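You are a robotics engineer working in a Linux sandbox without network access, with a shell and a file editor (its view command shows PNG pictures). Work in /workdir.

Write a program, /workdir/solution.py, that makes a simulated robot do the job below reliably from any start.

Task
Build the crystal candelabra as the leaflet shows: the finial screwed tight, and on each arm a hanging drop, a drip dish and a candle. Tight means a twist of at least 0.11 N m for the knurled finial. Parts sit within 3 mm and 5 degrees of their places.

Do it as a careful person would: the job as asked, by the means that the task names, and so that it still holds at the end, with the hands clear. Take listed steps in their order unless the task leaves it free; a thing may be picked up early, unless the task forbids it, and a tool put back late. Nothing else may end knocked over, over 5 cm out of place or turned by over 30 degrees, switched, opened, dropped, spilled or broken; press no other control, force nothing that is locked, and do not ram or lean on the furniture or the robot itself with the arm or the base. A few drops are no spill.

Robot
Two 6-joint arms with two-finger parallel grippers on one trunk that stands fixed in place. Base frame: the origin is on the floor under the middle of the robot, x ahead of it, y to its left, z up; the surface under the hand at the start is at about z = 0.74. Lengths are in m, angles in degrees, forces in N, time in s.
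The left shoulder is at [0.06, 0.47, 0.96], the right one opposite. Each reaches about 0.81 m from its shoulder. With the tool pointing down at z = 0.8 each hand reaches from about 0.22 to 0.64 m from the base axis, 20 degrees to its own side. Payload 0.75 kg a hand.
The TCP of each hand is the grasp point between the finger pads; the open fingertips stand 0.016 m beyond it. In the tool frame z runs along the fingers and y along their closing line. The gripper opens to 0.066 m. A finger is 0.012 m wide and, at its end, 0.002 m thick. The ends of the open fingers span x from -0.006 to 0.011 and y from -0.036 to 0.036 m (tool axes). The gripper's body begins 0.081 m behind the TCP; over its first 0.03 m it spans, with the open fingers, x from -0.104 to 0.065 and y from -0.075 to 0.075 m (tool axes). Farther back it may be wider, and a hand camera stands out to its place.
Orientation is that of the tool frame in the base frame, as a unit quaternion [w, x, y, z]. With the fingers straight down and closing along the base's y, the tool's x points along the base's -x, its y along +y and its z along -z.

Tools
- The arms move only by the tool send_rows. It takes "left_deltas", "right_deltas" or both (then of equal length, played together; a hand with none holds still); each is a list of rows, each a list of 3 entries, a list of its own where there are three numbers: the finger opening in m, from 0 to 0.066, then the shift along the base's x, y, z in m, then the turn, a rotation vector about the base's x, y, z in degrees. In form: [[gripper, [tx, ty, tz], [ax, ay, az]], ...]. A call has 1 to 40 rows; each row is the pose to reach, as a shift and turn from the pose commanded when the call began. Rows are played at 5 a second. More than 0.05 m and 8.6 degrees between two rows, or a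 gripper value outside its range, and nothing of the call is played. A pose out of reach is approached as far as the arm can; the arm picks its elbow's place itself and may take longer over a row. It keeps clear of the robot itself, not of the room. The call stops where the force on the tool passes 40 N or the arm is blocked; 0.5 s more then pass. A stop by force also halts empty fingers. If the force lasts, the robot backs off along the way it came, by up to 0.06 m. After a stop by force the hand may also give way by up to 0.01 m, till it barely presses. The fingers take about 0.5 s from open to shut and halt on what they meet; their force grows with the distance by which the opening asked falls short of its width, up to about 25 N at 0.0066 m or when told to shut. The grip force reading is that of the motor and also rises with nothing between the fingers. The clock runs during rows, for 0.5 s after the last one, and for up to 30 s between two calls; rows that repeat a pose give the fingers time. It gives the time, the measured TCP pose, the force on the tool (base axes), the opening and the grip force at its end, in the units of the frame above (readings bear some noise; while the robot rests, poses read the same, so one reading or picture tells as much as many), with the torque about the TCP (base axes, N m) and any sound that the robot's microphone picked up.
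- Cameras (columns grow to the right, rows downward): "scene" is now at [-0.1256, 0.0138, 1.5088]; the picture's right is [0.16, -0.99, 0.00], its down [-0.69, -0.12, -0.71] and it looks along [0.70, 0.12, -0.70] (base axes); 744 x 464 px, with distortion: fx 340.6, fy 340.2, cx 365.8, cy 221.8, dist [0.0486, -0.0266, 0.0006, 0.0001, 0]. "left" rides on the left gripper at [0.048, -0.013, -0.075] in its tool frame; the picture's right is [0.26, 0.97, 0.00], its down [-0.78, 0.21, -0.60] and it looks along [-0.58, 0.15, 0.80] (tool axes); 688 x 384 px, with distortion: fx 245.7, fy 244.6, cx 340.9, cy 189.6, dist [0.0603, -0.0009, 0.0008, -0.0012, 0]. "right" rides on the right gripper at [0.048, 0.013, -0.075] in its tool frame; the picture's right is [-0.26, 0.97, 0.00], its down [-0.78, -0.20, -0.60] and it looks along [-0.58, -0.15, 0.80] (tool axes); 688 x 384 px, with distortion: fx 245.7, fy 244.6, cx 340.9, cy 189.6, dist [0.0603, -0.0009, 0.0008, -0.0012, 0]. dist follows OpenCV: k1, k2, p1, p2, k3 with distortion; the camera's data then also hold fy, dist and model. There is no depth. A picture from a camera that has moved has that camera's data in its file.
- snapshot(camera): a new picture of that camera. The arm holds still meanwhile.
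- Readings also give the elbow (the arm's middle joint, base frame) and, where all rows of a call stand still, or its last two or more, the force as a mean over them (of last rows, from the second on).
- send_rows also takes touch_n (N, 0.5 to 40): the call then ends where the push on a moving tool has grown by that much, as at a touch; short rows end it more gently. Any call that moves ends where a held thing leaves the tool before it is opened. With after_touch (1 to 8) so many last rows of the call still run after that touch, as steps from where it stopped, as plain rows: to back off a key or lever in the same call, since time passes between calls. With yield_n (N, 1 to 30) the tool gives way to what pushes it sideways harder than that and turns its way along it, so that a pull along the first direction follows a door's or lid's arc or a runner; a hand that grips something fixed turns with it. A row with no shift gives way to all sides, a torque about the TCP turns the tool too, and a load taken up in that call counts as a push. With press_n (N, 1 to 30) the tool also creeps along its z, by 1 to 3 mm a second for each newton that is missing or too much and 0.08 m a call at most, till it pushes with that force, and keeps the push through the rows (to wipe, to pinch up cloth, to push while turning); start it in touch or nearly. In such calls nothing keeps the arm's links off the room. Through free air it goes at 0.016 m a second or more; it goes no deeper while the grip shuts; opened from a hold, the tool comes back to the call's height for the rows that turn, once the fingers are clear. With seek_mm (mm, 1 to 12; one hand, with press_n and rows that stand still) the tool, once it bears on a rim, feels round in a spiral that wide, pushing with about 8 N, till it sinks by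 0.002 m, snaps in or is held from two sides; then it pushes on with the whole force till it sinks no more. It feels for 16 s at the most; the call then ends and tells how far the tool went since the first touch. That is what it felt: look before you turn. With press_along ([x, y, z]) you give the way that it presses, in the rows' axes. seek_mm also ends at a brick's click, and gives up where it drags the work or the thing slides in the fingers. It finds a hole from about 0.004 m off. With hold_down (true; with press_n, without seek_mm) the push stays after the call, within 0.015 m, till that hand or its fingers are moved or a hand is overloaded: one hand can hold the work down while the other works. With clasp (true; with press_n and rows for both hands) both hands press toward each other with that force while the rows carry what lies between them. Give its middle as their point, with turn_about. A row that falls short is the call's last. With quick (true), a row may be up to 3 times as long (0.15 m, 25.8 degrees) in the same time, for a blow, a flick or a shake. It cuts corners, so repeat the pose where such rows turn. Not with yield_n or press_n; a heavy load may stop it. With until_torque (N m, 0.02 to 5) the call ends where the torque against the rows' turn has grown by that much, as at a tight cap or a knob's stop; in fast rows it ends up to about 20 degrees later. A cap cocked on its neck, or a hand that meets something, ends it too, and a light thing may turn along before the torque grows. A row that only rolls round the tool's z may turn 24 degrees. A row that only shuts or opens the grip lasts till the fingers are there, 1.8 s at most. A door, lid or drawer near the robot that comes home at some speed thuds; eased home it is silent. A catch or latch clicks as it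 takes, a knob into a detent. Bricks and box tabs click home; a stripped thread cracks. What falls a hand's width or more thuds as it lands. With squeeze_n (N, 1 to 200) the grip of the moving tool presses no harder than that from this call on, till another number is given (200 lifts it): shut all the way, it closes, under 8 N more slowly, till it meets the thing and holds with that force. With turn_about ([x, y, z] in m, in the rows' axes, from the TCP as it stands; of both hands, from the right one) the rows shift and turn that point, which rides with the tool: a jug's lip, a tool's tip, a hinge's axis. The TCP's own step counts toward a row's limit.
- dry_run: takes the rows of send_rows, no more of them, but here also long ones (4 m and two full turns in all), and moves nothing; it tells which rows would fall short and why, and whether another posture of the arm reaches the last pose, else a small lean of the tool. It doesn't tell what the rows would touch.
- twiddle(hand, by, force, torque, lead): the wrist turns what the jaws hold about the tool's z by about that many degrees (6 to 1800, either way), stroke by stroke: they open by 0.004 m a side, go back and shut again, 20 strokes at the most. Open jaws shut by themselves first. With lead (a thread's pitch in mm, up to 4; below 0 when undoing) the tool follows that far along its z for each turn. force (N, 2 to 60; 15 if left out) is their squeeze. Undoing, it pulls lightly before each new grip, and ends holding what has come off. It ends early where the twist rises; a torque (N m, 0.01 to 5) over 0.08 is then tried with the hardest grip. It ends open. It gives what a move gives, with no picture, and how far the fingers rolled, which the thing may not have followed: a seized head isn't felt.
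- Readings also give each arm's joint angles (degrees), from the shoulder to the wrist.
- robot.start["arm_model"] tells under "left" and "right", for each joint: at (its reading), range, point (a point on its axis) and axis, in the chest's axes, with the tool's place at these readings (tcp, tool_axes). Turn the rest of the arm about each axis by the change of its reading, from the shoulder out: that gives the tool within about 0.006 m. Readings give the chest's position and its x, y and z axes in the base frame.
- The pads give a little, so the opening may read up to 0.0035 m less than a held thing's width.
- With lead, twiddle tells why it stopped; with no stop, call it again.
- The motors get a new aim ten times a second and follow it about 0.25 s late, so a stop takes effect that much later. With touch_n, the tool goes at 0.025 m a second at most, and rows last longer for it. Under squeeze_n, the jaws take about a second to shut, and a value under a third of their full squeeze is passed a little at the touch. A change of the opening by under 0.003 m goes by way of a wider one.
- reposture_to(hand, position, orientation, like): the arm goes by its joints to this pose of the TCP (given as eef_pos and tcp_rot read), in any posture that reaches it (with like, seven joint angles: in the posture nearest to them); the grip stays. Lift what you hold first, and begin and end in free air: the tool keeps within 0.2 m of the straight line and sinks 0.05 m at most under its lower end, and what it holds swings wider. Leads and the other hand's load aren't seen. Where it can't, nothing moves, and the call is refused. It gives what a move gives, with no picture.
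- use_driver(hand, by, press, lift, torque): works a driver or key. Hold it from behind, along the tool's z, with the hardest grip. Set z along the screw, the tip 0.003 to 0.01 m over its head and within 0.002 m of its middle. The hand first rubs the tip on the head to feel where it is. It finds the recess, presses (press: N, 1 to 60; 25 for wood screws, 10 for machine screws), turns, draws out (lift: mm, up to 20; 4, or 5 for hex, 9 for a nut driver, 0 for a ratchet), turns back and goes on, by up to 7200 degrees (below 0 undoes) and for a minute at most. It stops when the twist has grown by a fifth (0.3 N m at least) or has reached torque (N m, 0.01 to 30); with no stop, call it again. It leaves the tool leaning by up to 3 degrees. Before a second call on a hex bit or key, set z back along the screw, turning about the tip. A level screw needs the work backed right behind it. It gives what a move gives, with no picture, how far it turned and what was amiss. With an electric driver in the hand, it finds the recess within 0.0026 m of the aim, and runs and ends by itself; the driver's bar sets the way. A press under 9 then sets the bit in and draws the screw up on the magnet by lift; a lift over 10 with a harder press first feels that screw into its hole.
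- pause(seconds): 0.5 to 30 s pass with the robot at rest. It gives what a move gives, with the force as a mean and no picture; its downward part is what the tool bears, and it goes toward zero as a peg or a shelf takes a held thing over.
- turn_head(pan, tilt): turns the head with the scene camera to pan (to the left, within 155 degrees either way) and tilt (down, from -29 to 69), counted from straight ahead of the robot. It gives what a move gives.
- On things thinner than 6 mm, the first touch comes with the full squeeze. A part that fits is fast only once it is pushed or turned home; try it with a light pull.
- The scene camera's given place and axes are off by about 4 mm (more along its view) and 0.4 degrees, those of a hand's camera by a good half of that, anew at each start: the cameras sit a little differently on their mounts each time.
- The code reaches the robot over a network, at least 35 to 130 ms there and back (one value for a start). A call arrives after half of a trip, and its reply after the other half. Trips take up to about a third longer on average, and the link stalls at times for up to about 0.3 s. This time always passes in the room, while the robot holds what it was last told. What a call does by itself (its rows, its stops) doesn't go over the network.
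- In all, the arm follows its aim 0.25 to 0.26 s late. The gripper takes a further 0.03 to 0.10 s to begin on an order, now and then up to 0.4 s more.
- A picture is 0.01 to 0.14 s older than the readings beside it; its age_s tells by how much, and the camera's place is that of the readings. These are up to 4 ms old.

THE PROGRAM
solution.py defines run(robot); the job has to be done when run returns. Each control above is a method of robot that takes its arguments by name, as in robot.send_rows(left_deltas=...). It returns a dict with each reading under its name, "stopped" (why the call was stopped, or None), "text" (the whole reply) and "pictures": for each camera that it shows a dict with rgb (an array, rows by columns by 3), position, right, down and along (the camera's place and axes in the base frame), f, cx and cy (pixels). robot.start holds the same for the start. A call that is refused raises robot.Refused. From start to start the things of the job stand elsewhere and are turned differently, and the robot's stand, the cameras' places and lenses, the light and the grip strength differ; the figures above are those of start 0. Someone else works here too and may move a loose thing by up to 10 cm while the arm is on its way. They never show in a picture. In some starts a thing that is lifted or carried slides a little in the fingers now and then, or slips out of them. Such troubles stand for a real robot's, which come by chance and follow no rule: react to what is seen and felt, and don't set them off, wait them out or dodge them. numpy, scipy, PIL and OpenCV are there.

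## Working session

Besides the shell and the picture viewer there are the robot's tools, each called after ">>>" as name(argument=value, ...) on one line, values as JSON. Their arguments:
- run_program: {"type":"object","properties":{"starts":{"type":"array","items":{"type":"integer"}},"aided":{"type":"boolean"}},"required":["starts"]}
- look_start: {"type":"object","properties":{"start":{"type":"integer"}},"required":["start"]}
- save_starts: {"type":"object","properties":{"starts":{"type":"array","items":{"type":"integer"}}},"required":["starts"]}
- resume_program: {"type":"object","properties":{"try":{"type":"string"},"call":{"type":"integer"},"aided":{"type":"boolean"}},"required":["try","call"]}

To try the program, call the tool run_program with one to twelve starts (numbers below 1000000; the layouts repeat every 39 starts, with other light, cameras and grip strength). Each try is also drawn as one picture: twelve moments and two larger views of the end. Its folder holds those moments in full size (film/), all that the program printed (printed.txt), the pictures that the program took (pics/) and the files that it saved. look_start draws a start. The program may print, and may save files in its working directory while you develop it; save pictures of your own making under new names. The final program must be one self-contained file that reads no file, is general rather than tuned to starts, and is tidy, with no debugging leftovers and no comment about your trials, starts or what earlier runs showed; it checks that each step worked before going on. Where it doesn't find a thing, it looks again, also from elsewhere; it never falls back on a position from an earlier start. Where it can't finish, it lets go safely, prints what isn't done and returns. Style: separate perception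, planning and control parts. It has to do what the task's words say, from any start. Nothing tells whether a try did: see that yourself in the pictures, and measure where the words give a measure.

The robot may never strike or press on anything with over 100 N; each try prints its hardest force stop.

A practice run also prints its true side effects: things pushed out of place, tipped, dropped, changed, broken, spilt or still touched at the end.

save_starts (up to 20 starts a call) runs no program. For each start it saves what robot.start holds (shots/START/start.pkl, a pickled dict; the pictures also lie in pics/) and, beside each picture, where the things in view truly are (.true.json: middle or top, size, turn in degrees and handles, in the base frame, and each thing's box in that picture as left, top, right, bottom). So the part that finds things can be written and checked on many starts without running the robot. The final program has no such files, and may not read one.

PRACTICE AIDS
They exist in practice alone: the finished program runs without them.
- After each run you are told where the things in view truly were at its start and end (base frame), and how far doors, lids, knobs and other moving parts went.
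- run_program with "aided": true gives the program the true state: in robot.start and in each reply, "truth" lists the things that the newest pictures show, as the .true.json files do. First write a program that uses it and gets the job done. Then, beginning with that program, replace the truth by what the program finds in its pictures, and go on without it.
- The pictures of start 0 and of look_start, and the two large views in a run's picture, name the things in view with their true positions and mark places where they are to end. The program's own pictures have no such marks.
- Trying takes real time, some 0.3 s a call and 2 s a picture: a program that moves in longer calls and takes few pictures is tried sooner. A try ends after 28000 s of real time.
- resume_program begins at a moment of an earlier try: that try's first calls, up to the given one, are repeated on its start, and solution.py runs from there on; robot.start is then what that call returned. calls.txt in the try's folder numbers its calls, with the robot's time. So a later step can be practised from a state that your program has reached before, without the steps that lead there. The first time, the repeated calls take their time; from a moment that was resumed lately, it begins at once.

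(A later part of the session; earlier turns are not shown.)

```bash
cd /workdir; cat src/50_planning.py
```

```text
# ======================================================================================================================
# Planning
# ======================================================================================================================

SPINS = pose(turn=turns_about(2, np.arange(0, 360, 15)))
STANDOFF = 0.06  # how far behind a grasp the hand waits and looks
LIFT = 0.05
HANDOVER_COST = 2.5
DRAG = 25  # N, about what it takes to slide the stand


def backed(tools, distance):
    return shifted(tools, -distance * tools[..., :3, 2])


def shortfall(value, wanted):
    """Nothing where the value is as wanted, and up to 1 as it falls to zero."""
    return np.clip(1 - value / wanted, 0, 1)


@dataclass
class Choice:
    cost: float
    limb: Limb
    grasp: Grasp
    tool: np.ndarray  # where the tool is when it grips or lets go
    seat: object = None


@dataclass(eq=False)
class Seat:
    """A place for a part on the stand or on an arm."""
    kind: Kind
    base: Body
    local: np.ndarray
    part: Body = None
    penalty: float = 0.0

    @property
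    def frame(self):
        return self.base.frame @ self.local


class Placing:
    """A held part on its way into a seat, as both are now believed to be."""

    def __init__(self, body, choice):
        self.body, self.seat = body, choice.seat
        self.spin = inverse(self.seat.frame) @ choice.tool @ body.local

    def tool(self, offset):
        """The tool frame that puts the part at this offset from its seat."""
        return self.seat.frame @ pose(offset) @ self.spin @ inverse(self.body.local)

    @property
    def tip(self):
        """The part's leading end in the tool frame."""
        return apply(self.body.local, TIPS[self.body.kind])

    @property
    def way(self):
        first, last = WAYS_IN[self.body.kind]
        return self.seat.frame[:3, :3] @ unit(last - first)

    @property
    def offset(self):
        tip = TIPS[self.body.kind]
        return apply(inverse(self.seat.frame) @ self.body.frame, tip) - tip

    @property
    def beyond(self):
        return self.seat.frame[:3, :3] @ (self.offset - WAYS_IN[self.body.kind][0])

    @property
    def depth(self):
        """How far the leading end has gone into its opening."""
        return self.beyond @ self.way

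    @property
    def aside(self):
        return self.beyond - self.depth * self.way


class Room:
    """Free space: over the table, off the robot's mounts, and not far outside the area between robot and work."""
    CORNER, STEP, SHAPE = np.array([-0.3, -1.0]), 0.01, (130, 200)

    def __init__(self):
        self.area, self.inside, self.floor = np.zeros(self.SHAPE, np.uint8), None, TABLE

    def cover(self, points):
        points = np.r_[points, [shoulder(side) for side in SIDES]]
        cells = np.rint((points[:, :2] - self.CORNER) / self.STEP).astype(np.int32)
        cv2.fillConvexPoly(self.area, cv2.convexHull(cells[:, ::-1].copy()), 1)
        self.inside = self.STEP * (ndimage.distance_transform_edt(self.area) - ndimage.distance_transform_edt(1 - self.area))

    def distance(self, points):
        x, y, z = points.T
        cells = np.clip(np.rint((points[:, :2] - self.CORNER) / self.STEP).astype(int), 0, np.array(self.SHAPE) - 1)
        zone = self.inside[cells[:, 0], cells[:, 1]] + np.minimum(0.04 + 0.5 * (z - TABLE), 0.12)
        platform = np.maximum(x - 0.18, z - 0.85)
        mounts = np.maximum(np.hypot(x - 0.06, np.abs(y) - 0.47) - 0.11, z - 1.0)
        return np.min([z - self.floor, zone, platform, mounts], axis=0)


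class Planner:
    """Chooses grasps and collision-free ways in the world as it is believed to be."""

    def __init__(self, world, room):
        self.world, self.room, self.failures = world, room, []

    def held_by(self, limb):
        return next((body for body in self.world.bodies if body.parent is limb), None)

    def solids(self, limb=None, skip=()):
        return [(body.kind, body.frame) for body in self.world.bodies if body not in skip and body.root is not limb]

    @staticmethod
    def gaps(centres, radii, solids, room=None):
        """For each set of spheres, the least gap to the solids and the room; wide gaps are not told exactly."""
        points, radii = centres.reshape(-1, 3), np.broadcast_to(radii, centres.shape[:-1]).ravel()
        gaps = np.full(len(points), 0.03) if room is None else room.distance(points) - radii
        low, high, squares = points.min(0), points.max(0), (points ** 2).sum(1)
        for kind, frame in solids:
            middle, reach = apply(frame, kind.mesh.middle), kind.mesh.radius + 0.03 + radii.max()
            if (middle > low - reach).all() and (middle < high + reach).all():
                near = np.flatnonzero(squares - 2 * points @ middle + middle @ middle < reach ** 2)
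                gaps[near] = np.minimum(gaps[near], kind.distance(apply(inverse(frame), points[near])) - radii[near])
        return gaps.reshape(centres.shape[:-1]).min(-1)

    def arm_gaps(self, limb, joints, opening, solids):
        """The arm's least gap to the room, the solids and its own forearm, for an array of postures."""
        centres, radii = limb.spheres(joints, opening)
        own = np.linalg.norm(centres[..., -7:-3, :] - centres[..., -11:-10, :], axis=-1).min(-1) - 0.066
        return np.minimum(self.gaps(centres, radii, solids, self.room), np.where(own > 0, 1, own))

    def travel_gaps(self, limb, joints, opening):
        """The least gap of the arm and its load to everything, the other arm included."""
        solids, held = self.solids(limb), self.held_by(limb)
        gaps = self.arm_gaps(limb, joints, opening, solids)
        centres, radii = limb.spheres(joints, opening)
        if held is not None:
            load = apply(limb.linkage(joints)[0] @ held.local, held.kind.shell)
            gaps = np.minimum(gaps, self.gaps(load, 0.002, solids, self.room))
            centres, radii = np.concatenate([centres, load[:, ::3]], 1), np.r_[radii, np.full(load[:, ::3].shape[1], 0.008)]
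        other = self.other(limb)
        return np.minimum(gaps, sphere_gaps(centres, radii, *other.spheres(other.joints, other.opening)))

    def other(self, limb):
        return next(other for other in self.world.limbs.values() if other is not limb)

    def way_out(self, limb, joints, opening, random):
        """Postures that lead in small steps from a narrow place into the open."""
        trail, gap = [joints], self.travel_gaps(limb, joints[None], opening)[0]
        while gap < 0.028 and len(trail) < 14:
            tool = limb.linkage(trail[-1])[0]
            steps = np.c_[0.009 * unit(random.normal(size=(60, 3)) + 0.5 * Z), 0.02 * random.normal(size=(60, 3))]
            steps = np.r_[steps, [np.r_[0.009 * way, 0, 0, 0] for way in (Z, -tool[:3, 2])]]
            options, room = limb.joints_for(np.array([nudged(tool, step) for step in steps]))
            gaps = np.where(room > min(joint_room(joints), 0) - 1, self.travel_gaps(limb, options, opening), -1)
            best = np.argmax(np.minimum(gaps, 0.03) + 0.2 * steps[:, :3] @ unit(Z - tool[:3, 2]))
            if gaps[best] < gap - 0.0015:
                break
            gap = gaps[best]
            trail.append(options[best])
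        return np.array(trail[1:]).reshape(-1, 6)

    def posts(self, limb, goal, opening):
        """Free postures for a way to be strung from: start, goal, ways out of both, and detours."""
        start, random = limb.joints, np.random.default_rng(len(self.failures))
        trails = [self.way_out(limb, end, opening, random) for end in (start, goal)]
        shares = np.r_[np.zeros(40), np.ones(40), random.uniform(size=60)][:, None]
        rise, fold = random.uniform(2, 36, len(shares)), random.uniform(-0.5, 1.5, len(shares))
        detours = np.c_[0 * rise, -rise, fold * rise, 0 * rise, (1 - fold) * rise, 0 * rise]
        detours += random.normal(size=detours.shape) * [0.25, 0, 0, 0.4, 0.5, 0.3] * rise[:, None]
        detours = np.clip(start + shares * (goal - start) + detours, JOINT_LOW + 2, JOINT_HIGH - 2)
        tools = limb.linkage(np.array([start, goal] + [trail[-1] for trail in trails if len(trail)]))[0][:, None]
        ways = np.r_[[Z], turns_about(2, np.arange(0, 360, 60)) @ (0.9, 0, 0.45)]
        exits = [exit for far in (0.04, 0.11) for exit in (shifted(tools, far * ways), backed(tools, far))]
        exits, room = limb.joints_for(np.concatenate(exits, 1).reshape(-1, 4, 4))
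        others = np.r_[exits[room > 0], detours]
        return np.concatenate([[start, goal], *trails, others[self.travel_gaps(limb, others, opening) > 0.012]])

    def route(self, limb, goal, opening):
        """Postures that lead to the goal with room to spare, or None. Near its ends a way may be as narrow as they are."""
        posts = self.posts(limb, goal, opening)
        gaps, ends = self.travel_gaps(limb, posts, opening), limb.spheres(posts[:2], opening)[0][:, [0, -11]]
        if gaps[1] < -0.003:
            return None
        lengths = np.linalg.norm((posts[:, None] - posts) * [9, 9, 6, 3, 3, 1.5], axis=-1) * MM + 0.04
        linked = (gaps[:, None] > 0.028) | (lengths <= np.sort(lengths, axis=1)[:, :12].max(1, keepdims=True))
        linked[:2, :2] = linked[:2, gaps > 0.028] = True

        @cache
        def clearance(a, b):
            joints = np.linspace(posts[a], posts[b], 2 + int(lengths[a, b] / 0.012))
            gone = np.linalg.norm(limb.spheres(joints, opening)[0][:, None, [0, -11]] - ends, axis=-1).max(-1)
            return self.travel_gaps(limb, joints, opening), gone

        def clear(a, b, margin, growth):
            found, gone = clearance(min(a, b), max(a, b))
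            return (found >= np.minimum((np.minimum(gaps - 0.002, 0.6 * gaps)[:2] + growth * gone).min(1), margin)).all()

        for margin, growth in ((0.025, 0.15), (0.015, 0.08), (0.009, 0.03)):
            graph = lengths * (linked & linked.T)
            for _ in range(600):
                before = dijkstra(graph, indices=1, return_predecessors=True)[1]
                if before[0] < 0:
                    break
                path = [0]
                while path[-1] != 1:
                    path.append(before[path[-1]])
                blocked = [(a, b) for a, b in zip(path, path[1:]) if not clear(a, b, margin, growth)]
                if not blocked:
                    return posts[path[1:]]
                for a, b in blocked:
                    graph[a, b] = graph[b, a] = 0
        return None

    def rate(self, limb, grasps, frame, kind, stages, solids):
        """The cost of each grasp at each spin of a part at this frame; stages(tools) lists the frames to pass."""
        spins = SPINS if kind.round else SPINS[:1]
        tools = frame @ spins @ np.array([grasp.frame for grasp in grasps])[:, None]
        joints, room = limb.joints_for(np.array(stages(tools)))
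        swing = np.abs(joints - joints[0]).max((0, -1))
        room = np.where(swing < 45, room.min(0), -1)
        gaps = np.full(room.shape, -1.0)
        openings = np.array([grasp.opening for grasp in grasps])[:, None]
        for opening in np.unique(openings):
            chosen = np.argwhere((room > 1) & (openings == opening))
            gaps[tuple(chosen.T)] = 1
            for stage in joints:
                if len(chosen):
                    which = tuple(chosen.T)
                    gaps[which] = np.minimum(gaps[which], self.arm_gaps(limb, stage[which], opening, solids))
                    chosen = chosen[gaps[which] > 0.001]
        costs = (np.array([grasp.cost for grasp in grasps])[:, None] + 3 * shortfall(gaps, 0.012) ** 2
                 + 2 * shortfall(room, 14) ** 2 + swing / 40 + 0.4 * (1 + tools[..., 2, 2]) + 0.6 * np.maximum(tools[..., 2, 0], 0))
        return np.where(gaps > 0.001, costs, np.inf), tools

    def best_spins(self, limb, grasps, costs, tools, seat=None):
        return [Choice(row.min(), limb, grasp, frames[row.argmin()], seat) for grasp, row, frames in zip(grasps, costs, tools)]

    def pickings(self, limb, body):
        """For each grasp of the body's kind, the best way to take the body up with it."""
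        def stages(tools):
            return [tools, backed(tools, 0.025), backed(tools, STANDOFF), shifted(tools, LIFT * Z)]
        grasps = body.kind.grasps
        return self.best_spins(limb, grasps, *self.rate(limb, grasps, body.frame, body.kind, stages, self.solids(limb, [body])))

    def placings(self, limb, kind, grasps, seats, solids):
        """For each grasp, the best way to put a part held so onto one of the seats."""
        options, camera = [], inverse(self.world.cameras[limb.side].local)
        tips = apply(camera @ inverse(np.array([grasp.frame for grasp in grasps])), TIPS[kind][None])[:, 0]
        unseen = ramp((np.abs(tips[:, :2]) / np.maximum(tips[:, 2:], MM) / [1.4, 0.78]).max(1), 0.6, 1)
        extra = (np.array([grasp.handicap for grasp in grasps]) + 1.2 * unseen)[:, None]
        for seat in seats:
            def stages(tools):
                return ([tools, backed(tools, 0.02), backed(tools, 0.05)]
                        + [shifted(tools, seat.frame[:3, :3] @ offset) for offset in (short_of(kind, WAITING), WAYS_IN[kind].mean(0))])
            costs, tools = self.rate(limb, grasps, seat.frame, kind, stages, solids)
            if kind is FINIAL:  # it is screwed on by the wrist's roll
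                costs = np.where(tools[..., 2, 2] < -np.cos(np.radians(10)), costs, np.inf)
            options.append(self.best_spins(limb, grasps, costs + extra + seat.penalty, tools, seat))
        return [min(row, key=lambda choice: choice.cost) for row in zip(*options)]

    def worth(self, kind, seats, solids):
        """For each limb and grasp, the cost still to come once the part is held so, hand-overs included."""
        direct = {limb: np.array([choice.cost for choice in self.placings(limb, kind, kind.grasps, seats, solids)])
                  for limb in self.world.limbs.values()}
        worth = direct
        for _ in range(2):
            worth = {limb: np.minimum(direct[limb], HANDOVER_COST + kind.costs
                                      + np.where(kind.partners, worth[self.other(limb)], np.inf).min(1)) for limb in direct}
        return worth

    def best_picks(self, bodies, seats):
        """Ways to take up one of these loose parts for one of the seats, if any, as (choice, body), the cheapest first."""
        kind, options = bodies[0].kind, []
        worth = self.worth(kind, seats, self.solids(skip=bodies if len(bodies) == 1 else ())) if seats else {}
        for body, limb in itertools.product(bodies, self.world.limbs.values()):
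            for choice, later in zip(self.pickings(limb, body), worth.get(limb, kind.costs)):
                choice.cost += later + self.grudge(choice, body)
                if np.isfinite(choice.cost):
                    options.append((choice, body))
        return sorted(options, key=lambda option: option[0].cost)

    def grudge(self, choice, body):
        """A cost for each earlier failure with much the same tool frame on this kind of part."""
        return sum(1.5 for kind, tool in self.failures if kind is body.kind and length(tool[:3, 3] - choice.tool[:3, 3]) < 0.02
                   and tool[:3, 2] @ choice.tool[:3, 2] > 0.95 and abs(tool[:3, 1] @ choice.tool[:3, 1]) > 0.9)

    def outlook(self, frame):
        """How hard the hardest seats would be to reach with the stand at this frame."""
        stand = Body(STAND, frame)
        solids = [(body.kind, body.frame) for body in self.world.all(ARM_BOARD, CANDLE_BOARD, CANDLE)]
        solids += [(STAND, frame), (COLUMN, frame @ SEATS[COLUMN])]
        if self.gaps(apply(frame @ np.array(SOCKETS), ARM.shell), 0, solids[:-2]).min() < 0.02:
            return np.inf

        def cost(kind, local):
            return min(choice.cost for limb in self.world.limbs.values()
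                       for choice in self.placings(limb, kind, kind.grasps, [Seat(kind, stand, local)], solids))
        total = 3 * cost(FINIAL, SEATS[FINIAL])
        solids += [(ARM, frame @ socket) for socket in SOCKETS]
        return total + sum(cost(kind, socket @ SEATS[kind]) for kind in (DROP, DISH) for socket in SOCKETS)

    def in_the_way(self, stand, goal):
        """The loose parts that the stand would meet on its way to the goal."""
        track = np.linspace(stand.frame[:2, 3], goal[:2, 3], 12)
        return [body for body in self.world.all(*PARTS) if body.parent is None
                and np.linalg.norm(apply(body.frame, body.kind.shell)[:, None, :2] - track, axis=-1)[:, 1:].min() < FOOT + 0.006]

    def stand_goal(self, stand):
        """Where the stand should be for all seats to be within easy reach; None if it will do where it is."""
        here = self.outlook(stand.frame)
        if here < 9:
            return None
        boards = self.world.all(ARM_BOARD, CANDLE_BOARD)
        front = max(0.245, min(apply(board.frame, board.kind.mesh.vertices)[:, 0].min() for board in boards))
        shifts = np.array(list(itertools.product(np.arange(-0.27, 0.01, 0.015), np.arange(-0.15, 0.151, 0.015), [0])))
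        places = stand.frame[:3, 3] + shifts
        tracks = stand.frame[:3, 3] + shifts[:, None] * np.linspace(0.25, 1, 7)[:, None]
        beside = np.min([np.linalg.norm(np.maximum(np.abs(apply(inverse(board.frame), tracks)[..., :2]) - BOARD_HALF, 0),
                                        axis=-1).min(1) for board in boards], axis=0) - FOOT
        reach = np.min([np.linalg.norm((places - shoulder(side))[:, :2], axis=1) for side in SIDES], axis=0)
        effort = 5 * np.linalg.norm(shifts, axis=1) + 3 * shortfall(beside, 0.025) + 20 * np.maximum(0.36 - places[:, 0], 0)
        guess = effort + 80 * np.maximum(reach - 0.535, 0) + 25 * np.maximum(places[:, 0] - 0.36, 0)
        chosen = np.flatnonzero((beside > 0.008) & (places[:, 0] - FOOT > front))
        options = [(here - 2.5, None)]
        for k in chosen[np.argsort(guess[chosen])][:24:3]:
            goal = shifted(stand.frame, shifts[k])
            options.append((self.outlook(goal) + effort[k] + 2 * len(self.in_the_way(stand, goal)), goal))
        return min(options, key=lambda option: option[0])[1]

    def stand_holds(self, stand, goal):
        """Ways to grip the stand's stem that last all the way to the goal, the cheapest first."""
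        shift, options = goal[:3, 3] - stand.frame[:3, 3], []

        def stages(tools):
            return [tools, backed(tools, STANDOFF), shifted(tools, shift / 2), shifted(tools, shift + 0.03 * unit(shift)),
                    backed(shifted(tools, shift), STANDOFF)]
        for limb in self.world.limbs.values():
            costs, tools = self.rate(limb, STAND.grasps, stand.frame, STAND, stages, self.solids(skip=[stand]))
            options += self.best_spins(limb, STAND.grasps, costs, tools)
        options = [choice for choice in options if np.isfinite(choice.cost)]
        for choice in options:
            arm = choice.limb.side, choice.limb.joints_for(choice.tool)[0], PAD
            lag = np.radians(strain(*arm, DRAG * unit(shift))) @ levers(*arm)
            choice.cost += self.grudge(choice, stand) + (length(lag) / 0.04) ** 2
        return sorted(options, key=lambda choice: choice.cost)

    def resting_places(self, limb, body, shun):
        """Tool frames that set the held body down, turned as it is, on free spots away from the shunned points."""
        points = apply(body.frame, body.kind.shell)
        shifts = np.array(list(itertools.product(*[np.arange(-0.3, 0.31, 0.03)] * 2, [0])))
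        shifts = shifts[(np.linalg.norm((body.middle + shifts)[:, None, :2] - shun[:, :2], axis=-1) > 0.19).all(1)
                        & self.world.on_the_table(points + shifts[:, None]).all(1)]
        floors = self.world.floor(points + shifts[:, None])
        shifts[:, 2] = floors.max(1) + 0.002 - points[:, 2].min()
        shifts = shifts[np.ptp(floors, axis=1) == 0]
        joints, room = limb.joints_for(shifted(limb.frame, shifts))
        shifts, joints = shifts[room > 8], joints[room > 8]
        if not len(shifts):
            return []
        solids = self.solids(limb)
        costs = (np.linalg.norm(shifts, axis=1) + shortfall(self.gaps(points + shifts[:, None] + 0.02 * Z, 0, solids), 0.02)
                 + shortfall(self.arm_gaps(limb, joints, WIDE_OPEN, solids), 0.008))
        return list(shifted(limb.frame, shifts[np.argsort(costs)[:5]]))

    def handover(self, giver, body, worth):
        """The cheapest way to pass the held body on: the taker's choice and the giver's tool frame, or None."""
        taker, kind, held = self.other(giver), body.kind, inverse(body.local)
        spins = SPINS if kind.round else SPINS[:1]
        mine = hand_spheres(giver.opening + 0.01)
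        mine = np.concatenate([np.c_[apply(backed(held, back), mine[:, :3]), mine[:, 3]] for back in (0, 0.03)])
        options = []
        for index in np.argsort(worth)[:min(120, np.isfinite(worth).sum())]:
            grasp = kind.grasps[index]
            tools, yours = spins @ grasp.frame, hand_spheres(grasp.opening)
            gaps = np.min([sphere_gaps(apply(backed(tools, back), yours[:, :3]), yours[:, 3], mine[:, :3], mine[:, 3])
                           for back in (0, 0.03)], axis=0)
            costs = worth[index] + 3 * shortfall(gaps, 0.014) ** 2 + 0.5 * (1 + tools[:, :3, 2] @ held[:3, 2])
            options += [(costs[k], index, tools[k]) for k in np.argsort(costs)[:3] if gaps[k] > 0.003]
        best = None
        for cost, index, tool in sorted(options, key=lambda option: option[0])[:40]:
            if best is not None and cost + 0.5 > best[0].cost:
                break
            extra, frame = self.meeting(giver, body, tool, kind.grasps[index])
            if np.isfinite(extra) and (best is None or cost + extra < best[0].cost):
                best = Choice(cost + extra, taker, kind.grasps[index], frame @ tool), frame @ held
        return best

    def meeting(self, giver, body, tool, grasp):
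        """Where a part is best held out for the other hand, whose tool is given in the part's frame."""
        taker, held = self.other(giver), inverse(body.local)
        across = unit(held[:3, 2] - tool[:3, 2])
        toward = unit(shoulder(taker.side) - shoulder(giver.side))
        turns = (turns_about(2, np.array([-20, 0, 20]))[:, None, None] @ turns_about(0, np.array([-25, 0, 25]))[:, None]
                 @ turns_about(1, np.arange(0, 360, 30)) @ aligning(across, toward)).reshape(-1, 3, 3)
        spots = np.array(list(itertools.product((0.36, 0.45), (-0.2, -0.1, 0, 0.1, 0.2), (0.93, 1.02, 1.12))))
        frames = pose(spots[:, None] - turns @ body.kind.mesh.middle, turns).reshape(-1, 4, 4)
        hands = [(giver, held, giver.opening + 0.016), (taker, tool, grasp.opening)]
        solved = [limb.joints_for(np.array([frames @ local, backed(frames @ local, STANDOFF)])) for limb, local, _ in hands]
        room = np.min([np.where(np.abs(joints[1] - joints[0]).max(1) < 35, room.min(0), -1) for joints, room in solved], axis=0)
        costs = 2 * shortfall(room, 20) ** 2 + 2 * (frames[:, 2, 3] - 0.9)
        costs += np.abs(solved[0][0][0] - giver.joints).max(1) / 400
        chosen = np.argsort(np.where(room > 3, costs, np.inf))[:min(150, (room > 3).sum())]
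        if not len(chosen):
            return np.inf, None
        solids = self.solids(giver)
        gaps = np.min([self.arm_gaps(limb, joints[:, chosen], opening, solids).min(0)
                       for (limb, _, opening), (joints, _) in zip(hands, solved)]
                      + [self.gaps(apply(frames[chosen], body.kind.shell), 0, solids, self.room)], axis=0)
        costs = np.where(gaps > 0.02, costs[chosen], np.inf)
        return costs.min(), frames[chosen[costs.argmin()]]

    def roll_range(self, limb, skip):
        """How far the wrist can roll either way, from its middle, without the hand meeting anything."""
        rolls = np.arange(10, 131, 10)
        joints = np.tile(limb.joints, (2, len(rolls), 1))
        joints[..., 5] = [rolls, -rolls]
        free = (self.arm_gaps(limb, joints, 0.045, self.solids(skip=skip)) > 0.008).all(0)
        return max(10 * np.cumprod(free).sum() - 10, 40)

    def viewpoint(self, limb, point, distance, avoid=()):
        """A free posture from which the hand's camera sees the point well, from a new direction; or None."""
        mount = self.world.cameras[limb.side].local
        leans, turns, rolls = np.meshgrid([10, 25, 40, 55], np.arange(0, 360, 20), np.arange(0, 360, 45))
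        turn = turns_about(2, turns.ravel()) @ turns_about(1, 180 - leans.ravel()) @ turns_about(2, rolls.ravel())
        sight = unit(mount[:3, 2] - 0.35 * mount[:3, 1])  # the picture's upper half is free of the fingers
        tools = pose(point - turn @ (mount[:3, 3] + distance * sight), turn)
        joints, room = limb.joints_for(tools)
        sights = turn @ sight
        costs = shortfall(room, 15) + np.abs((joints - limb.joints) * [1, 1, 1, 0.5, 0.5, 0.3]).max(1) / 100
        costs += 3 * np.maximum(sights[:, 2] + 0.8, 0) + sum(4 * ramp(sights @ other, 0.75, 1) for other in avoid)
        chosen = np.argsort(np.where(room > 3, costs, np.inf))[:min(80, (room > 3).sum())]
        if not len(chosen):
            return None
        eyes = apply(tools[chosen], mount[None, :3, 3])
        lines = point + (eyes - point) * np.linspace(0.3, 0.9, 12)[:, None]
        costs = costs[chosen] + 2 * shortfall(self.gaps(lines, 0, self.solids(limb)), 0.015)
        costs = np.where(self.travel_gaps(limb, joints[chosen], WIDE_OPEN) > 0.025, costs, np.inf)
        return joints[chosen[costs.argmin()]] if np.isfinite(costs.min()) else None


def sphere_gaps(centres, radii, others, other_radii):
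    """For each set of spheres, the least gap to one other set."""
    squares = (centres ** 2).sum(-1)[..., None] + (others ** 2).sum(-1) - 2 * centres @ others.T
    return (np.sqrt(np.maximum(squares, 0)) - radii[:, None] - other_radii).min((-1, -2))
```

```bash
cd /workdir; cat src/60_control.py src/80_job.py; cat dev/tail.py
```

```text
# ======================================================================================================================
# Control
# ======================================================================================================================


class Setback(Exception):
    """A step did not work out; the job looks again and tries anew."""


def tool_reading(reply, side):
    return pose(reply[f"{side}_eef_pos"], Rotation.from_quat(np.roll(reply[f"{side}_tcp_rot"], -1)).as_matrix())


def posture_reading(reply, side):
    return joints_for(side, tool_reading(reply, side))[0], reply[f"{side}_opening"]


class Friction:
    """Where each joint comes to rest: off its command by a bias, and short of it by a dead band. Learns as it goes."""

    def __init__(self, side):
        self.side, self.learnt = side, np.zeros((6, 2))
        self.covariance = np.tile(np.diag([0.15, 0.06]) ** 2, (6, 1, 1))

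    def values(self, joints):
        tool = forward(self.side, joints)
        reach = length((tool[:3, 3] - HAND / 2 * tool[:3, 2] - shoulder(self.side))[:2])
        bands = np.array([0.17, 0.4 + 1.6 * reach, 0.45, 0.18, 0.27, 0.18])
        return np.array([0, 2.7 * reach, 0.4, 0, 0, 0]) + self.learnt[:, 0], bands * (1 + np.clip(self.learnt[:, 1], -0.4, 0.4))

    def lead(self, joints, directions=0):
        """How far beyond its goal the command must lie for joints that move in these directions."""
        biases, bands = self.values(joints)
        return directions * bands - biases

    def learn(self, joints, directions, leads, travel):
        surprises, bands = leads - self.lead(joints, directions), self.values(joints)[1]
        for joint, band in enumerate(bands):
            self.covariance[joint] += np.diag([0.2 * band, 0.05]) ** 2 * (0.02 + min(travel / 30, 2))
            if directions[joint] and abs(surprises[joint]) < 0.5 + band:
                row = np.array([-1, directions[joint] * band])
                gain = self.covariance[joint] @ row / (row @ self.covariance[joint] @ row + 0.07 ** 2)
                self.learnt[joint] += gain * surprises[joint]
                self.covariance[joint] -= np.outer(gain, row @ self.covariance[joint])


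class Hand:
    """Moves one arm along joint paths and to precise frames, and works its gripper."""

    def __init__(self, rig, side):
        self.rig, self.side, self.limb = rig, side, rig.world.limbs[side]
        self.command, self.opening, self.friction = self.limb.joints, WIDE_OPEN, Friction(side)
        self.grasp, self.width = None, 0.0  # how the fingers last shut on something, and their opening then
        self.troubles = 0  # setbacks with what they hold
        start = rig.robot.start
        rig.world.mount_camera(side, inverse(tool_reading(start, side)) @ given_frame(start["pictures"][side]))

    def play(self, commands, **options):
        """Sends joint commands as rows; returns why the robot stopped, or None."""
        frames, reason = list(forward(self.side, np.array(commands))), None
        while frames and reason is None:
            origin, rows = forward(self.side, self.command), []
            while frames and len(rows) < 40 and (not rows or length(rows[-1][2]) < 140):
                step = difference(frames.pop(0), origin)
                rows.append([float(self.opening), step[:3].tolist(), np.degrees(step[3:]).tolist()])
            reply = self.rig.call("send_rows", **{f"{self.side}_deltas": rows}, **options)
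            self.command, reason = commands[-len(frames) - 1], reply["stopped"]
            if reason is not None or "commanded pose is now" in reply["text"]:
                self.jump(self.limb.joints + self.friction.lead(self.limb.joints))
        return reason

    def jump(self, joints):
        """Goes through free air by an absolute command, after which the command is known for sure."""
        tool = forward(self.side, joints)
        self.rig.call("reposture_to", hand=self.side, position=tool[:3, 3].tolist(), like=np.insert(joints, 2, 0).tolist(),
                      orientation=np.roll(Rotation.from_matrix(tool[:3, :3]).as_quat(), 1).tolist())
        self.command = joints

    def follow(self, path, pace=0.035, free=True):
        """Leads the joints through the postures, at most pace metres a row, allowing for their friction."""
        start = last = self.limb.joints
        commands, directions, runs, lead = [self.command], np.zeros(6), np.zeros(6), self.friction.lead
        for goal in path:
            way = np.where(np.abs(goal - last) > 0.01, np.sign(goal - last), directions)
            if (way != directions).any():
                commands += between(self.side, commands[-1], last + lead(last, 0.8 * way), 0.04)
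            runs, directions = np.where(way == directions, runs, 0) + np.abs(goal - last), way
            commands += between(self.side, last + lead(last, way), goal + lead(goal, way), pace)
            last = goal
        reason = self.play(commands[1:] + commands[-1:] * 2 + [last + lead(last)])
        if reason is not None:
            raise Setback(f"the {self.side} arm stopped: {reason}")
        if free:
            moved = directions * (self.limb.joints - last) + runs > 0.05
            self.friction.learn(last, directions * moved, commands[-1] - self.limb.joints, np.abs(last - start).max())

    def slide(self, tool, pace=0.008, free=True):
        """Moves the true tool along a straight line to this frame."""
        start = self.limb.frame
        step = difference(tool, start)
        count = 1 + int(max(length(step[:3]) / 0.016, length(step[3:]) / 0.1))
        path, room = self.limb.joints_for(np.array([nudged(start, step * k / count) for k in range(1, count + 1)]))
        if room.min() < -3.5 or np.abs(np.diff(np.r_[[self.limb.joints], path], axis=0)).max() > 30:
            raise Setback(f"the {self.side} arm cannot reach along the line")
        self.follow(path, pace, free)

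    def miss(self, tool, point=PAD):
        """How far a point of the tool is from where it would be with the tool at that frame."""
        return apply(self.limb.frame, point) - apply(tool, point)

    def settle(self, tool, tolerance, point=PAD, loose=np.zeros(3)):
        """Brings a point of the tool to its place; errors along the loose direction count less."""
        for _ in range(2):
            error = self.miss(tool, point)
            if length(error - 0.7 * loose * (error @ loose)) < tolerance and length(difference(self.limb.frame, tool)[3:]) < 0.014:
                return
            self.slide(tool)

    def press(self, tools, point, forces):
        """Leads the tool through close-lying frames while a point of its load pushes with a force at each."""
        tools = [turned_about(tool, rotation(np.cross(tool[:3, :3] @ (point - PAD), force) / PAD_STIFFNESS), apply(tool, PAD))
                 for tool, force in zip(tools, forces)]
        path, room = self.limb.joints_for(np.array(tools))
        if room.min() < -3.5 or np.abs(path - self.limb.joints).max() > 30:
            raise Setback(f"the {self.side} arm cannot reach along the line")
        aims = path + [strain(self.side, joints, point, force) for joints, force in zip(path, forces)]
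        ways = np.clip(np.gradient(np.r_[[self.limb.joints], aims], axis=0)[1:] / 0.04, -1, 1)
        commands = [aim + self.friction.lead(joints, way) for aim, joints, way in zip(aims, path, ways)]
        reason = self.play(between(self.side, self.command, commands[0], 0.01) + commands[1:] + commands[-1:])
        if reason is not None:
            raise Setback(f"the {self.side} arm stopped: {reason}")

    def haul(self, tool, force):
        """Draws a heavy thing toward this tool frame, with a force to spare for its friction; True if the arm stopped."""
        goal, room = self.limb.joints_for(tool)
        if room < -3.5:
            raise Setback(f"the {self.side} arm cannot pull any farther")
        aim = goal + strain(self.side, goal, PAD, force)
        command = aim + self.friction.lead(goal, np.clip((goal - self.limb.joints) / 0.3, -1, 1))
        return self.play(between(self.side, self.command, command, 0.007)) is not None

    def roll(self, degrees, pace=8, **options):
        """Turns the wrist alone, clockwise as the hand sees it; returns why it stopped early, or None."""
        turns = np.linspace(0, degrees * handedness(self.side), int(abs(degrees) / pace) + 2)[1:]
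        return self.play(list(self.command + np.outer(turns, np.eye(6)[5])), **options)

    def rest(self):
        """Takes the pull off the joints, so that nothing springs when the fingers open."""
        self.play(between(self.side, self.command, self.limb.joints + self.friction.lead(self.limb.joints), 0.02))

    def grip(self, opening, **options):
        self.opening = opening
        self.play([self.command] * 2, **options)


def between(side, start, goal, pace):
    """Postures from start to goal, so close that the tool moves at most pace metres and 6 degrees between two."""
    frames = forward(side, np.linspace(start, goal, 9))
    steps = np.array([difference(b, a) for a, b in zip(frames, frames[1:])])
    rows = 8 * max(np.linalg.norm(steps[:, :3], axis=1).max() / pace, np.linalg.norm(steps[:, 3:], axis=1).max() / 0.1,
                   np.abs(goal - start).max() / 80)
    return list(np.linspace(start, goal, int(np.ceil(rows)) + 1)[1:]) or [goal]


class Rig:
    """The robot's calls, with every reading passed on to the world estimate."""

    def __init__(self, robot):
        self.robot = robot
        self.world = World({side: posture_reading(robot.start, side) for side in SIDES})
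        self.hands = {side: Hand(self, side) for side in SIDES}

    def call(self, name, **arguments):
        reply = getattr(self.robot, name)(**arguments)
        self.world.set_postures({side: posture_reading(reply, side) for side in SIDES})
        return reply

    def picture(self, camera):
        data = self.robot.snapshot(camera=camera)["pictures"][camera]
        if camera not in self.world.cameras:
            self.world.mount_camera(camera, given_frame(data))
        return Picture(camera, data, self.world.postures())


# ======================================================================================================================
# The job
# ======================================================================================================================


class Job:
    """The leaflet's steps in their order. After a setback the same step starts again from what is then seen."""
    TRIES = 8

    def __init__(self, robot):
        self.skills = Skills(robot)
        self.world, self.planner = self.skills.world, self.skills.planner
        self.seats = {}

    @property
    def stand(self):
        return self.world.all(STAND)[0]

    def persist(self, action, done):
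        """Repeats an action till it is done; gives up after too many setbacks in a row."""
        setbacks = 0
        while not done():
            try:
                self.take_stock()
                action()
            except Setback as setback:
                print(f"Trying again, as {setback}.")
                setbacks += 1
                for hand in self.skills.hands.values():
                    hand.troubles += 1
                if setbacks == self.TRIES:
                    raise

    def take_stock(self):
        """Notices parts that have left a hand, and looks for lost ones."""
        for hand in self.skills.hands.values():
            if self.skills.load(hand) is not None and hand.limb.opening < hand.width - 0.002:
                self.skills.check_load(hand)
        if self.stand.misses:
            self.skills.find_stand_again(self.stand)
        for body in self.world.all(*PARTS):
            if body.parent is None and body.misses > 1:
                self.skills.forget(body)
        if self.skills.lost_at:
            self.skills.hunt([])

    def holder(self):
        return next((hand for hand in self.skills.hands.values() if self.skills.load(hand) is not None), None)

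    def bring_stand_near(self):
        """Slides the stand to where the hands reach all round it, once the way there is clear."""
        goal = self.planner.stand_goal(self.stand)

        def action():
            obstacles = self.planner.in_the_way(self.stand, goal)
            if self.holder() is not None:
                self.skills.set_down(self.holder(), np.linspace(self.stand.frame[:3, 3], goal[:3, 3], 4))
            elif obstacles:
                self.skills.take(obstacles[:1], [])
            else:
                self.skills.slide_stand(self.stand, goal)
        self.persist(action, lambda: goal is None or length((goal - self.stand.frame)[:2, 3]) < 0.015)

    def mount_next(self, kind):
        """One move toward filling a seat: take a part, hand it over, or put it in."""
        seats, hand = [seat for seat in self.seats[kind] if seat.part is None], self.holder()
        if hand is None:
            loose = [body for body in self.world.all(kind) if body.parent is None]
            if not loose:
                self.skills.hunt([])
                raise Setback(f"no loose {kind.name} was in sight")
            self.skills.take(loose, seats)
            return
        body, solids = self.skills.load(hand), self.planner.solids(hand.limb)
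        grasp = replace(hand.grasp, frame=inverse(body.local), cost=0)
        choices = [self.planner.placings(hand.limb, kind, [grasp], [seat], solids)[0] for seat in seats]
        choices = sorted([choice for choice in choices if np.isfinite(choice.cost)], key=lambda choice: choice.cost)
        direct = choices[0].cost + 1.5 * hand.troubles if choices and hand.troubles < 4 else np.inf
        if direct > HANDOVER_COST + 1 and hand.troubles < 5:
            worth = self.planner.worth(kind, seats, solids)[self.planner.other(hand.limb)]
            plan = self.planner.handover(hand.limb, body, worth) if direct > HANDOVER_COST + worth.min() else None
            if plan is not None and direct > HANDOVER_COST + plan[0].cost - 1:
                self.skills.pass_on(hand, *plan)
                return
        if np.isfinite(direct):
            self.skills.put(hand, choices)
        else:
            self.skills.set_down(hand, self.stand.frame[None, :3, 3])

    def mount(self, kind):
        if kind not in self.seats:
            if kind is ARM:
                self.seats[kind] = [Seat(kind, self.stand, socket) for socket in SOCKETS]
            else:
                bases = [self.stand] if kind in (COLUMN, FINIAL) else [seat.part for seat in self.seats[ARM]]
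                self.seats[kind] = [Seat(kind, base, SEATS[kind]) for base in bases]
        self.persist(lambda: self.mount_next(kind), lambda: all(seat.part is not None for seat in self.seats[kind]))

    def prepare(self):
        self.skills.hunt([self.skills.wake()])

    def build(self):
        self.prepare()
        self.bring_stand_near()
        for kind in PARTS:
            self.mount(kind)


def run(robot):
    Job(robot).build()


# ---- development only ----
import pickle, time, traceback, sys, io, os, functools
_LOG = open("log.txt", "w") if "OFFLINE" not in globals() else sys.stdout
np.set_printoptions(precision=1, suppress=True, linewidth=200)
def LOG(*a):
    print(f"[{REC.count if REC else 0}]", *a, file=_LOG, flush=True)
REC = None
class Rec:
    def __init__(s, r, count=0):
        s._r = r; s.start = r.start; s.Refused = r.Refused; s.count = count; s.file = open("calls.pkl", "wb"); s.last = r.start
        pickle.dump(("start", {"count": count}, r.start), s.file); s.truth = {}
    def __getattr__(s, n):
        def f(**k):
            s.count += 1
            try: out = getattr(s._r, n)(**k)
            except s.Refused as e:
                LOG("REFUSED", n, e); pickle.dump((n, k, str(e)), s.file); raise
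            slim = dict(out); slim["pictures"] = {c: {a: b for a, b in d.items() if a != "rgb"} for c, d in (out.get("pictures") or {}).items()}
            pickle.dump((n, k, slim), s.file); s.file.flush()
            if n != "snapshot": s.last = out
            if out.get("truth"): s.truth = out["truth"]
            if out.get("stopped"): LOG("stopped:", out["stopped"])
            for line in out.get("text", "").splitlines():
                if "sound" in line.lower() or "heard" in line.lower(): LOG("SOUND", line[:200])
            return out
        return f
class _P(pickle.Pickler):
    def persistent_id(s, o):
        if o is REC: return "REC"
        if isinstance(o, Picture): return "None"
        if isinstance(o, (Kind, type)):
            for n, v in globals().items():
                if v is o and (isinstance(o, Kind) or o.__module__ == __name__) and n[0].isupper(): return n
class _U(pickle.Unpickler):
    def persistent_load(s, n): return globals().get(n)
def mm(v): return (np.asarray(v) * 1e3).round(1).tolist()
def short(b): return f"{b.kind.name.replace('candle board', 'CB').replace('arm board', 'AB')[:4]}{b.slots.start // 6}"
def brief(a):
    if isinstance(a, Hand): return a.side
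    if isinstance(a, Body): return short(a)
    if isinstance(a, Kind): return a.name
    if isinstance(a, Choice): return f"<{a.limb.side} c{a.cost:.1f} w{a.grasp.width*1e3:.0f} h{a.grasp.handicap} lean{angle_between(a.grasp.frame[:3, 2], -Z):.0f} tool{angle_between(a.tool[:3, 2], -Z):.0f} at{a.tool[:3, 3].round(3).tolist()}>"
    if isinstance(a, list) and a and isinstance(a[0], Choice): return brief(a[0])
    if isinstance(a, list) and a and isinstance(a[0], Body): return str([short(b) for b in a])
    return ""
def traced(cls, *names):
    for n in names:
        def w(self, *a, _f=getattr(cls, n), _n=n, **k):
            LOG(">", _n, *[brief(x) for x in a], f"cpu{time.process_time():.0f}"); return _f(self, *a, **k)
        setattr(cls, n, w)
def after(cls, n):
    def deco(g):
        f = getattr(cls, n)
        def w(self, *a, **k):
            out = f(self, *a, **k); g(self, out, *a); return out
        setattr(cls, n, w)
    return deco
traced(Skills, "take", "close_in", "put", "insert", "screw", "pass_on", "slide_stand", "set_down", "hunt", "release", "find_stand_again", "inspect")
_FITS = []
@after(World, "measure")
def _(w, out, view, body, *a):
    fit, sound = out
    if fit is not None and (sound or fit.points > 25):
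        _FITS.append(f"{'' if sound else '!'}{short(body)}:{fit.support*100:.0f}" + (f"/c{fit.colour*100:.0f}/s{fit.surprise:.0f}/n{fit.points}" if not sound else f"({length(fit.step[:3])*1e3:.1f},{np.degrees(length(fit.step[3:])):.0f})" if length(fit.step[:3]) > 0.001 or isinstance(body.parent, Limb) else ""))
@after(World, "observe")
def _(w, out, picture, *a):
    LOG("  look", picture.camera, *_FITS); _FITS.clear()
    if "HOOK" in globals(): HOOK(w, picture)
@after(Search, "accept")
def _(s, out, kind, fit):
    LOG("  found", short(s.world.bodies[-1]), apply(fit.frame, kind.mesh.middle).round(3).tolist(), f"tilt{angle_between(fit.frame[:3, 2], Z):.0f} s{fit.support:.2f} c{fit.colour:.2f} n{fit.points}")
@after(Hand, "slide")
def _(h, out, tool, *a):
    e = difference(h.limb.frame, tool); LOG("  slide err", mm(e[:3]), f"{np.degrees(length(e[3:])):.1f}deg F", REC.last.get(h.side + "_wrist_force"))
@after(Hand, "haul")
def _(h, out, tool, force):
    LOG("  haul", force, "lag", mm(difference(forward(h.side, h.command - h.friction.lead(h.limb.joints)), forward(h.side, h.limb.joints))[:3]), "at", mm(h.limb.frame[:3, 3]), "F", REC.last.get(h.side + "_wrist_force"), "open", mm(h.limb.opening))
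@after(Hand, "grip")
def _(h, out, opening):
    LOG("  grip", mm(opening), "->", mm(h.limb.opening), REC.last.get(h.side + "_grasp_force"))
@after(Planner, "stand_goal")
def _(p, out, stand):
    LOG("stand at", mm(stand.frame[:2, 3]), "goal", None if out is None else mm(out[:2, 3]))
_seated = Skills.seated
def _s(body, seat):
    e = inverse(seat.frame) @ body.frame
    LOG("  seated?", short(body), mm(e[:3, 3]), "tilt", np.degrees(rotation_vector(aligning(Z, e[:3, 2]) if body.kind.round else e[:3, :3])).round(1).tolist(), "misses", body.misses); return _seated(body, seat)
Skills.seated = staticmethod(_s)
_init = Setback.__init__
JOB = None
_job_init = Job.__init__
def _j(job, *a):
    global JOB
    _job_init(job, *a); JOB = job
Job.__init__ = _j
def _i(s, *a):
    LOG("SETBACK", *a); _init(s, *a)
    if "OFFLINE" not in globals() and JOB is not None:
        os.makedirs("ck", exist_ok=True); _P(open(f"ck/s{REC.count}.pkl", "wb")).dump(JOB)
Setback.__init__ = _i
def print(*a, _p=print, **k):
    if "file" in k: _p(*a, **k)
_stock = Job.take_stock
def _t(job):
    if "OFFLINE" not in globals():
        os.makedirs("ck", exist_ok=True); _P(open(f"ck/{REC.count}.pkl", "wb")).dump(job); LOG("checkpoint")
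    _stock(job)
Job.take_stock = _t
RESUME, UNTIL = None, None
def steps(job):
    if not job.seats: job.bring_stand_near()
    for kind in PARTS:
        if kind is UNTIL: break
        job.mount(kind)
def run(robot):
    global REC, JOB
    REC = Rec(robot, RESUME[1] if RESUME else 0)
    job = None
    try:
        if RESUME: job = JOB = _U(open(f"/workdir/runs/{RESUME[0]}/ck/{RESUME[1]}.pkl", "rb")).load()
        else:
            job = Job(REC); job.prepare(); _t(job)
        steps(job)
        end = "ok"
    except Exception as e:
        LOG(traceback.format_exc()); end = repr(e)[:100]
    LOG("END", end, f"cpu{time.process_time():.0f}"); sys.stdout.write(end + "\n")
def truth_of(name): return [(t["centre"], t["yaw"], t["tilt"]) for t in REC.truth if name in t["name"]]
@after(Hand, "roll")
def _(h, out, degrees, *a):
    LOG("  roll", round(degrees), "q7", round(h.limb.joints[5], 1), "T", REC.last.get(h.side + "_torque"), "F", REC.last.get(h.side + "_wrist_force"), "open", mm(h.limb.opening), truth_of("finial"))
@after(Hand, "press")
def _(h, out, tools, *a):
    e = difference(h.limb.frame, tools[-1]); LOG("  press err", mm(e[:3]), f"{np.degrees(length(e[3:])):.1f}deg F", REC.last.get(h.side + "_wrist_force"))
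@after(Skills, "watch")
def _(s, out, hand, p):
    e = inverse(p.seat.frame) @ p.body.frame
    LOG("  WATCH", short(p.body), "" if out else "UNSEEN", "offset", mm(p.offset), "depth", mm(p.depth), "tilt", np.degrees(rotation_vector(aligning(Z, e[:3, 2]) if p.body.kind.round else e[:3, :3])).round(1).tolist())
```

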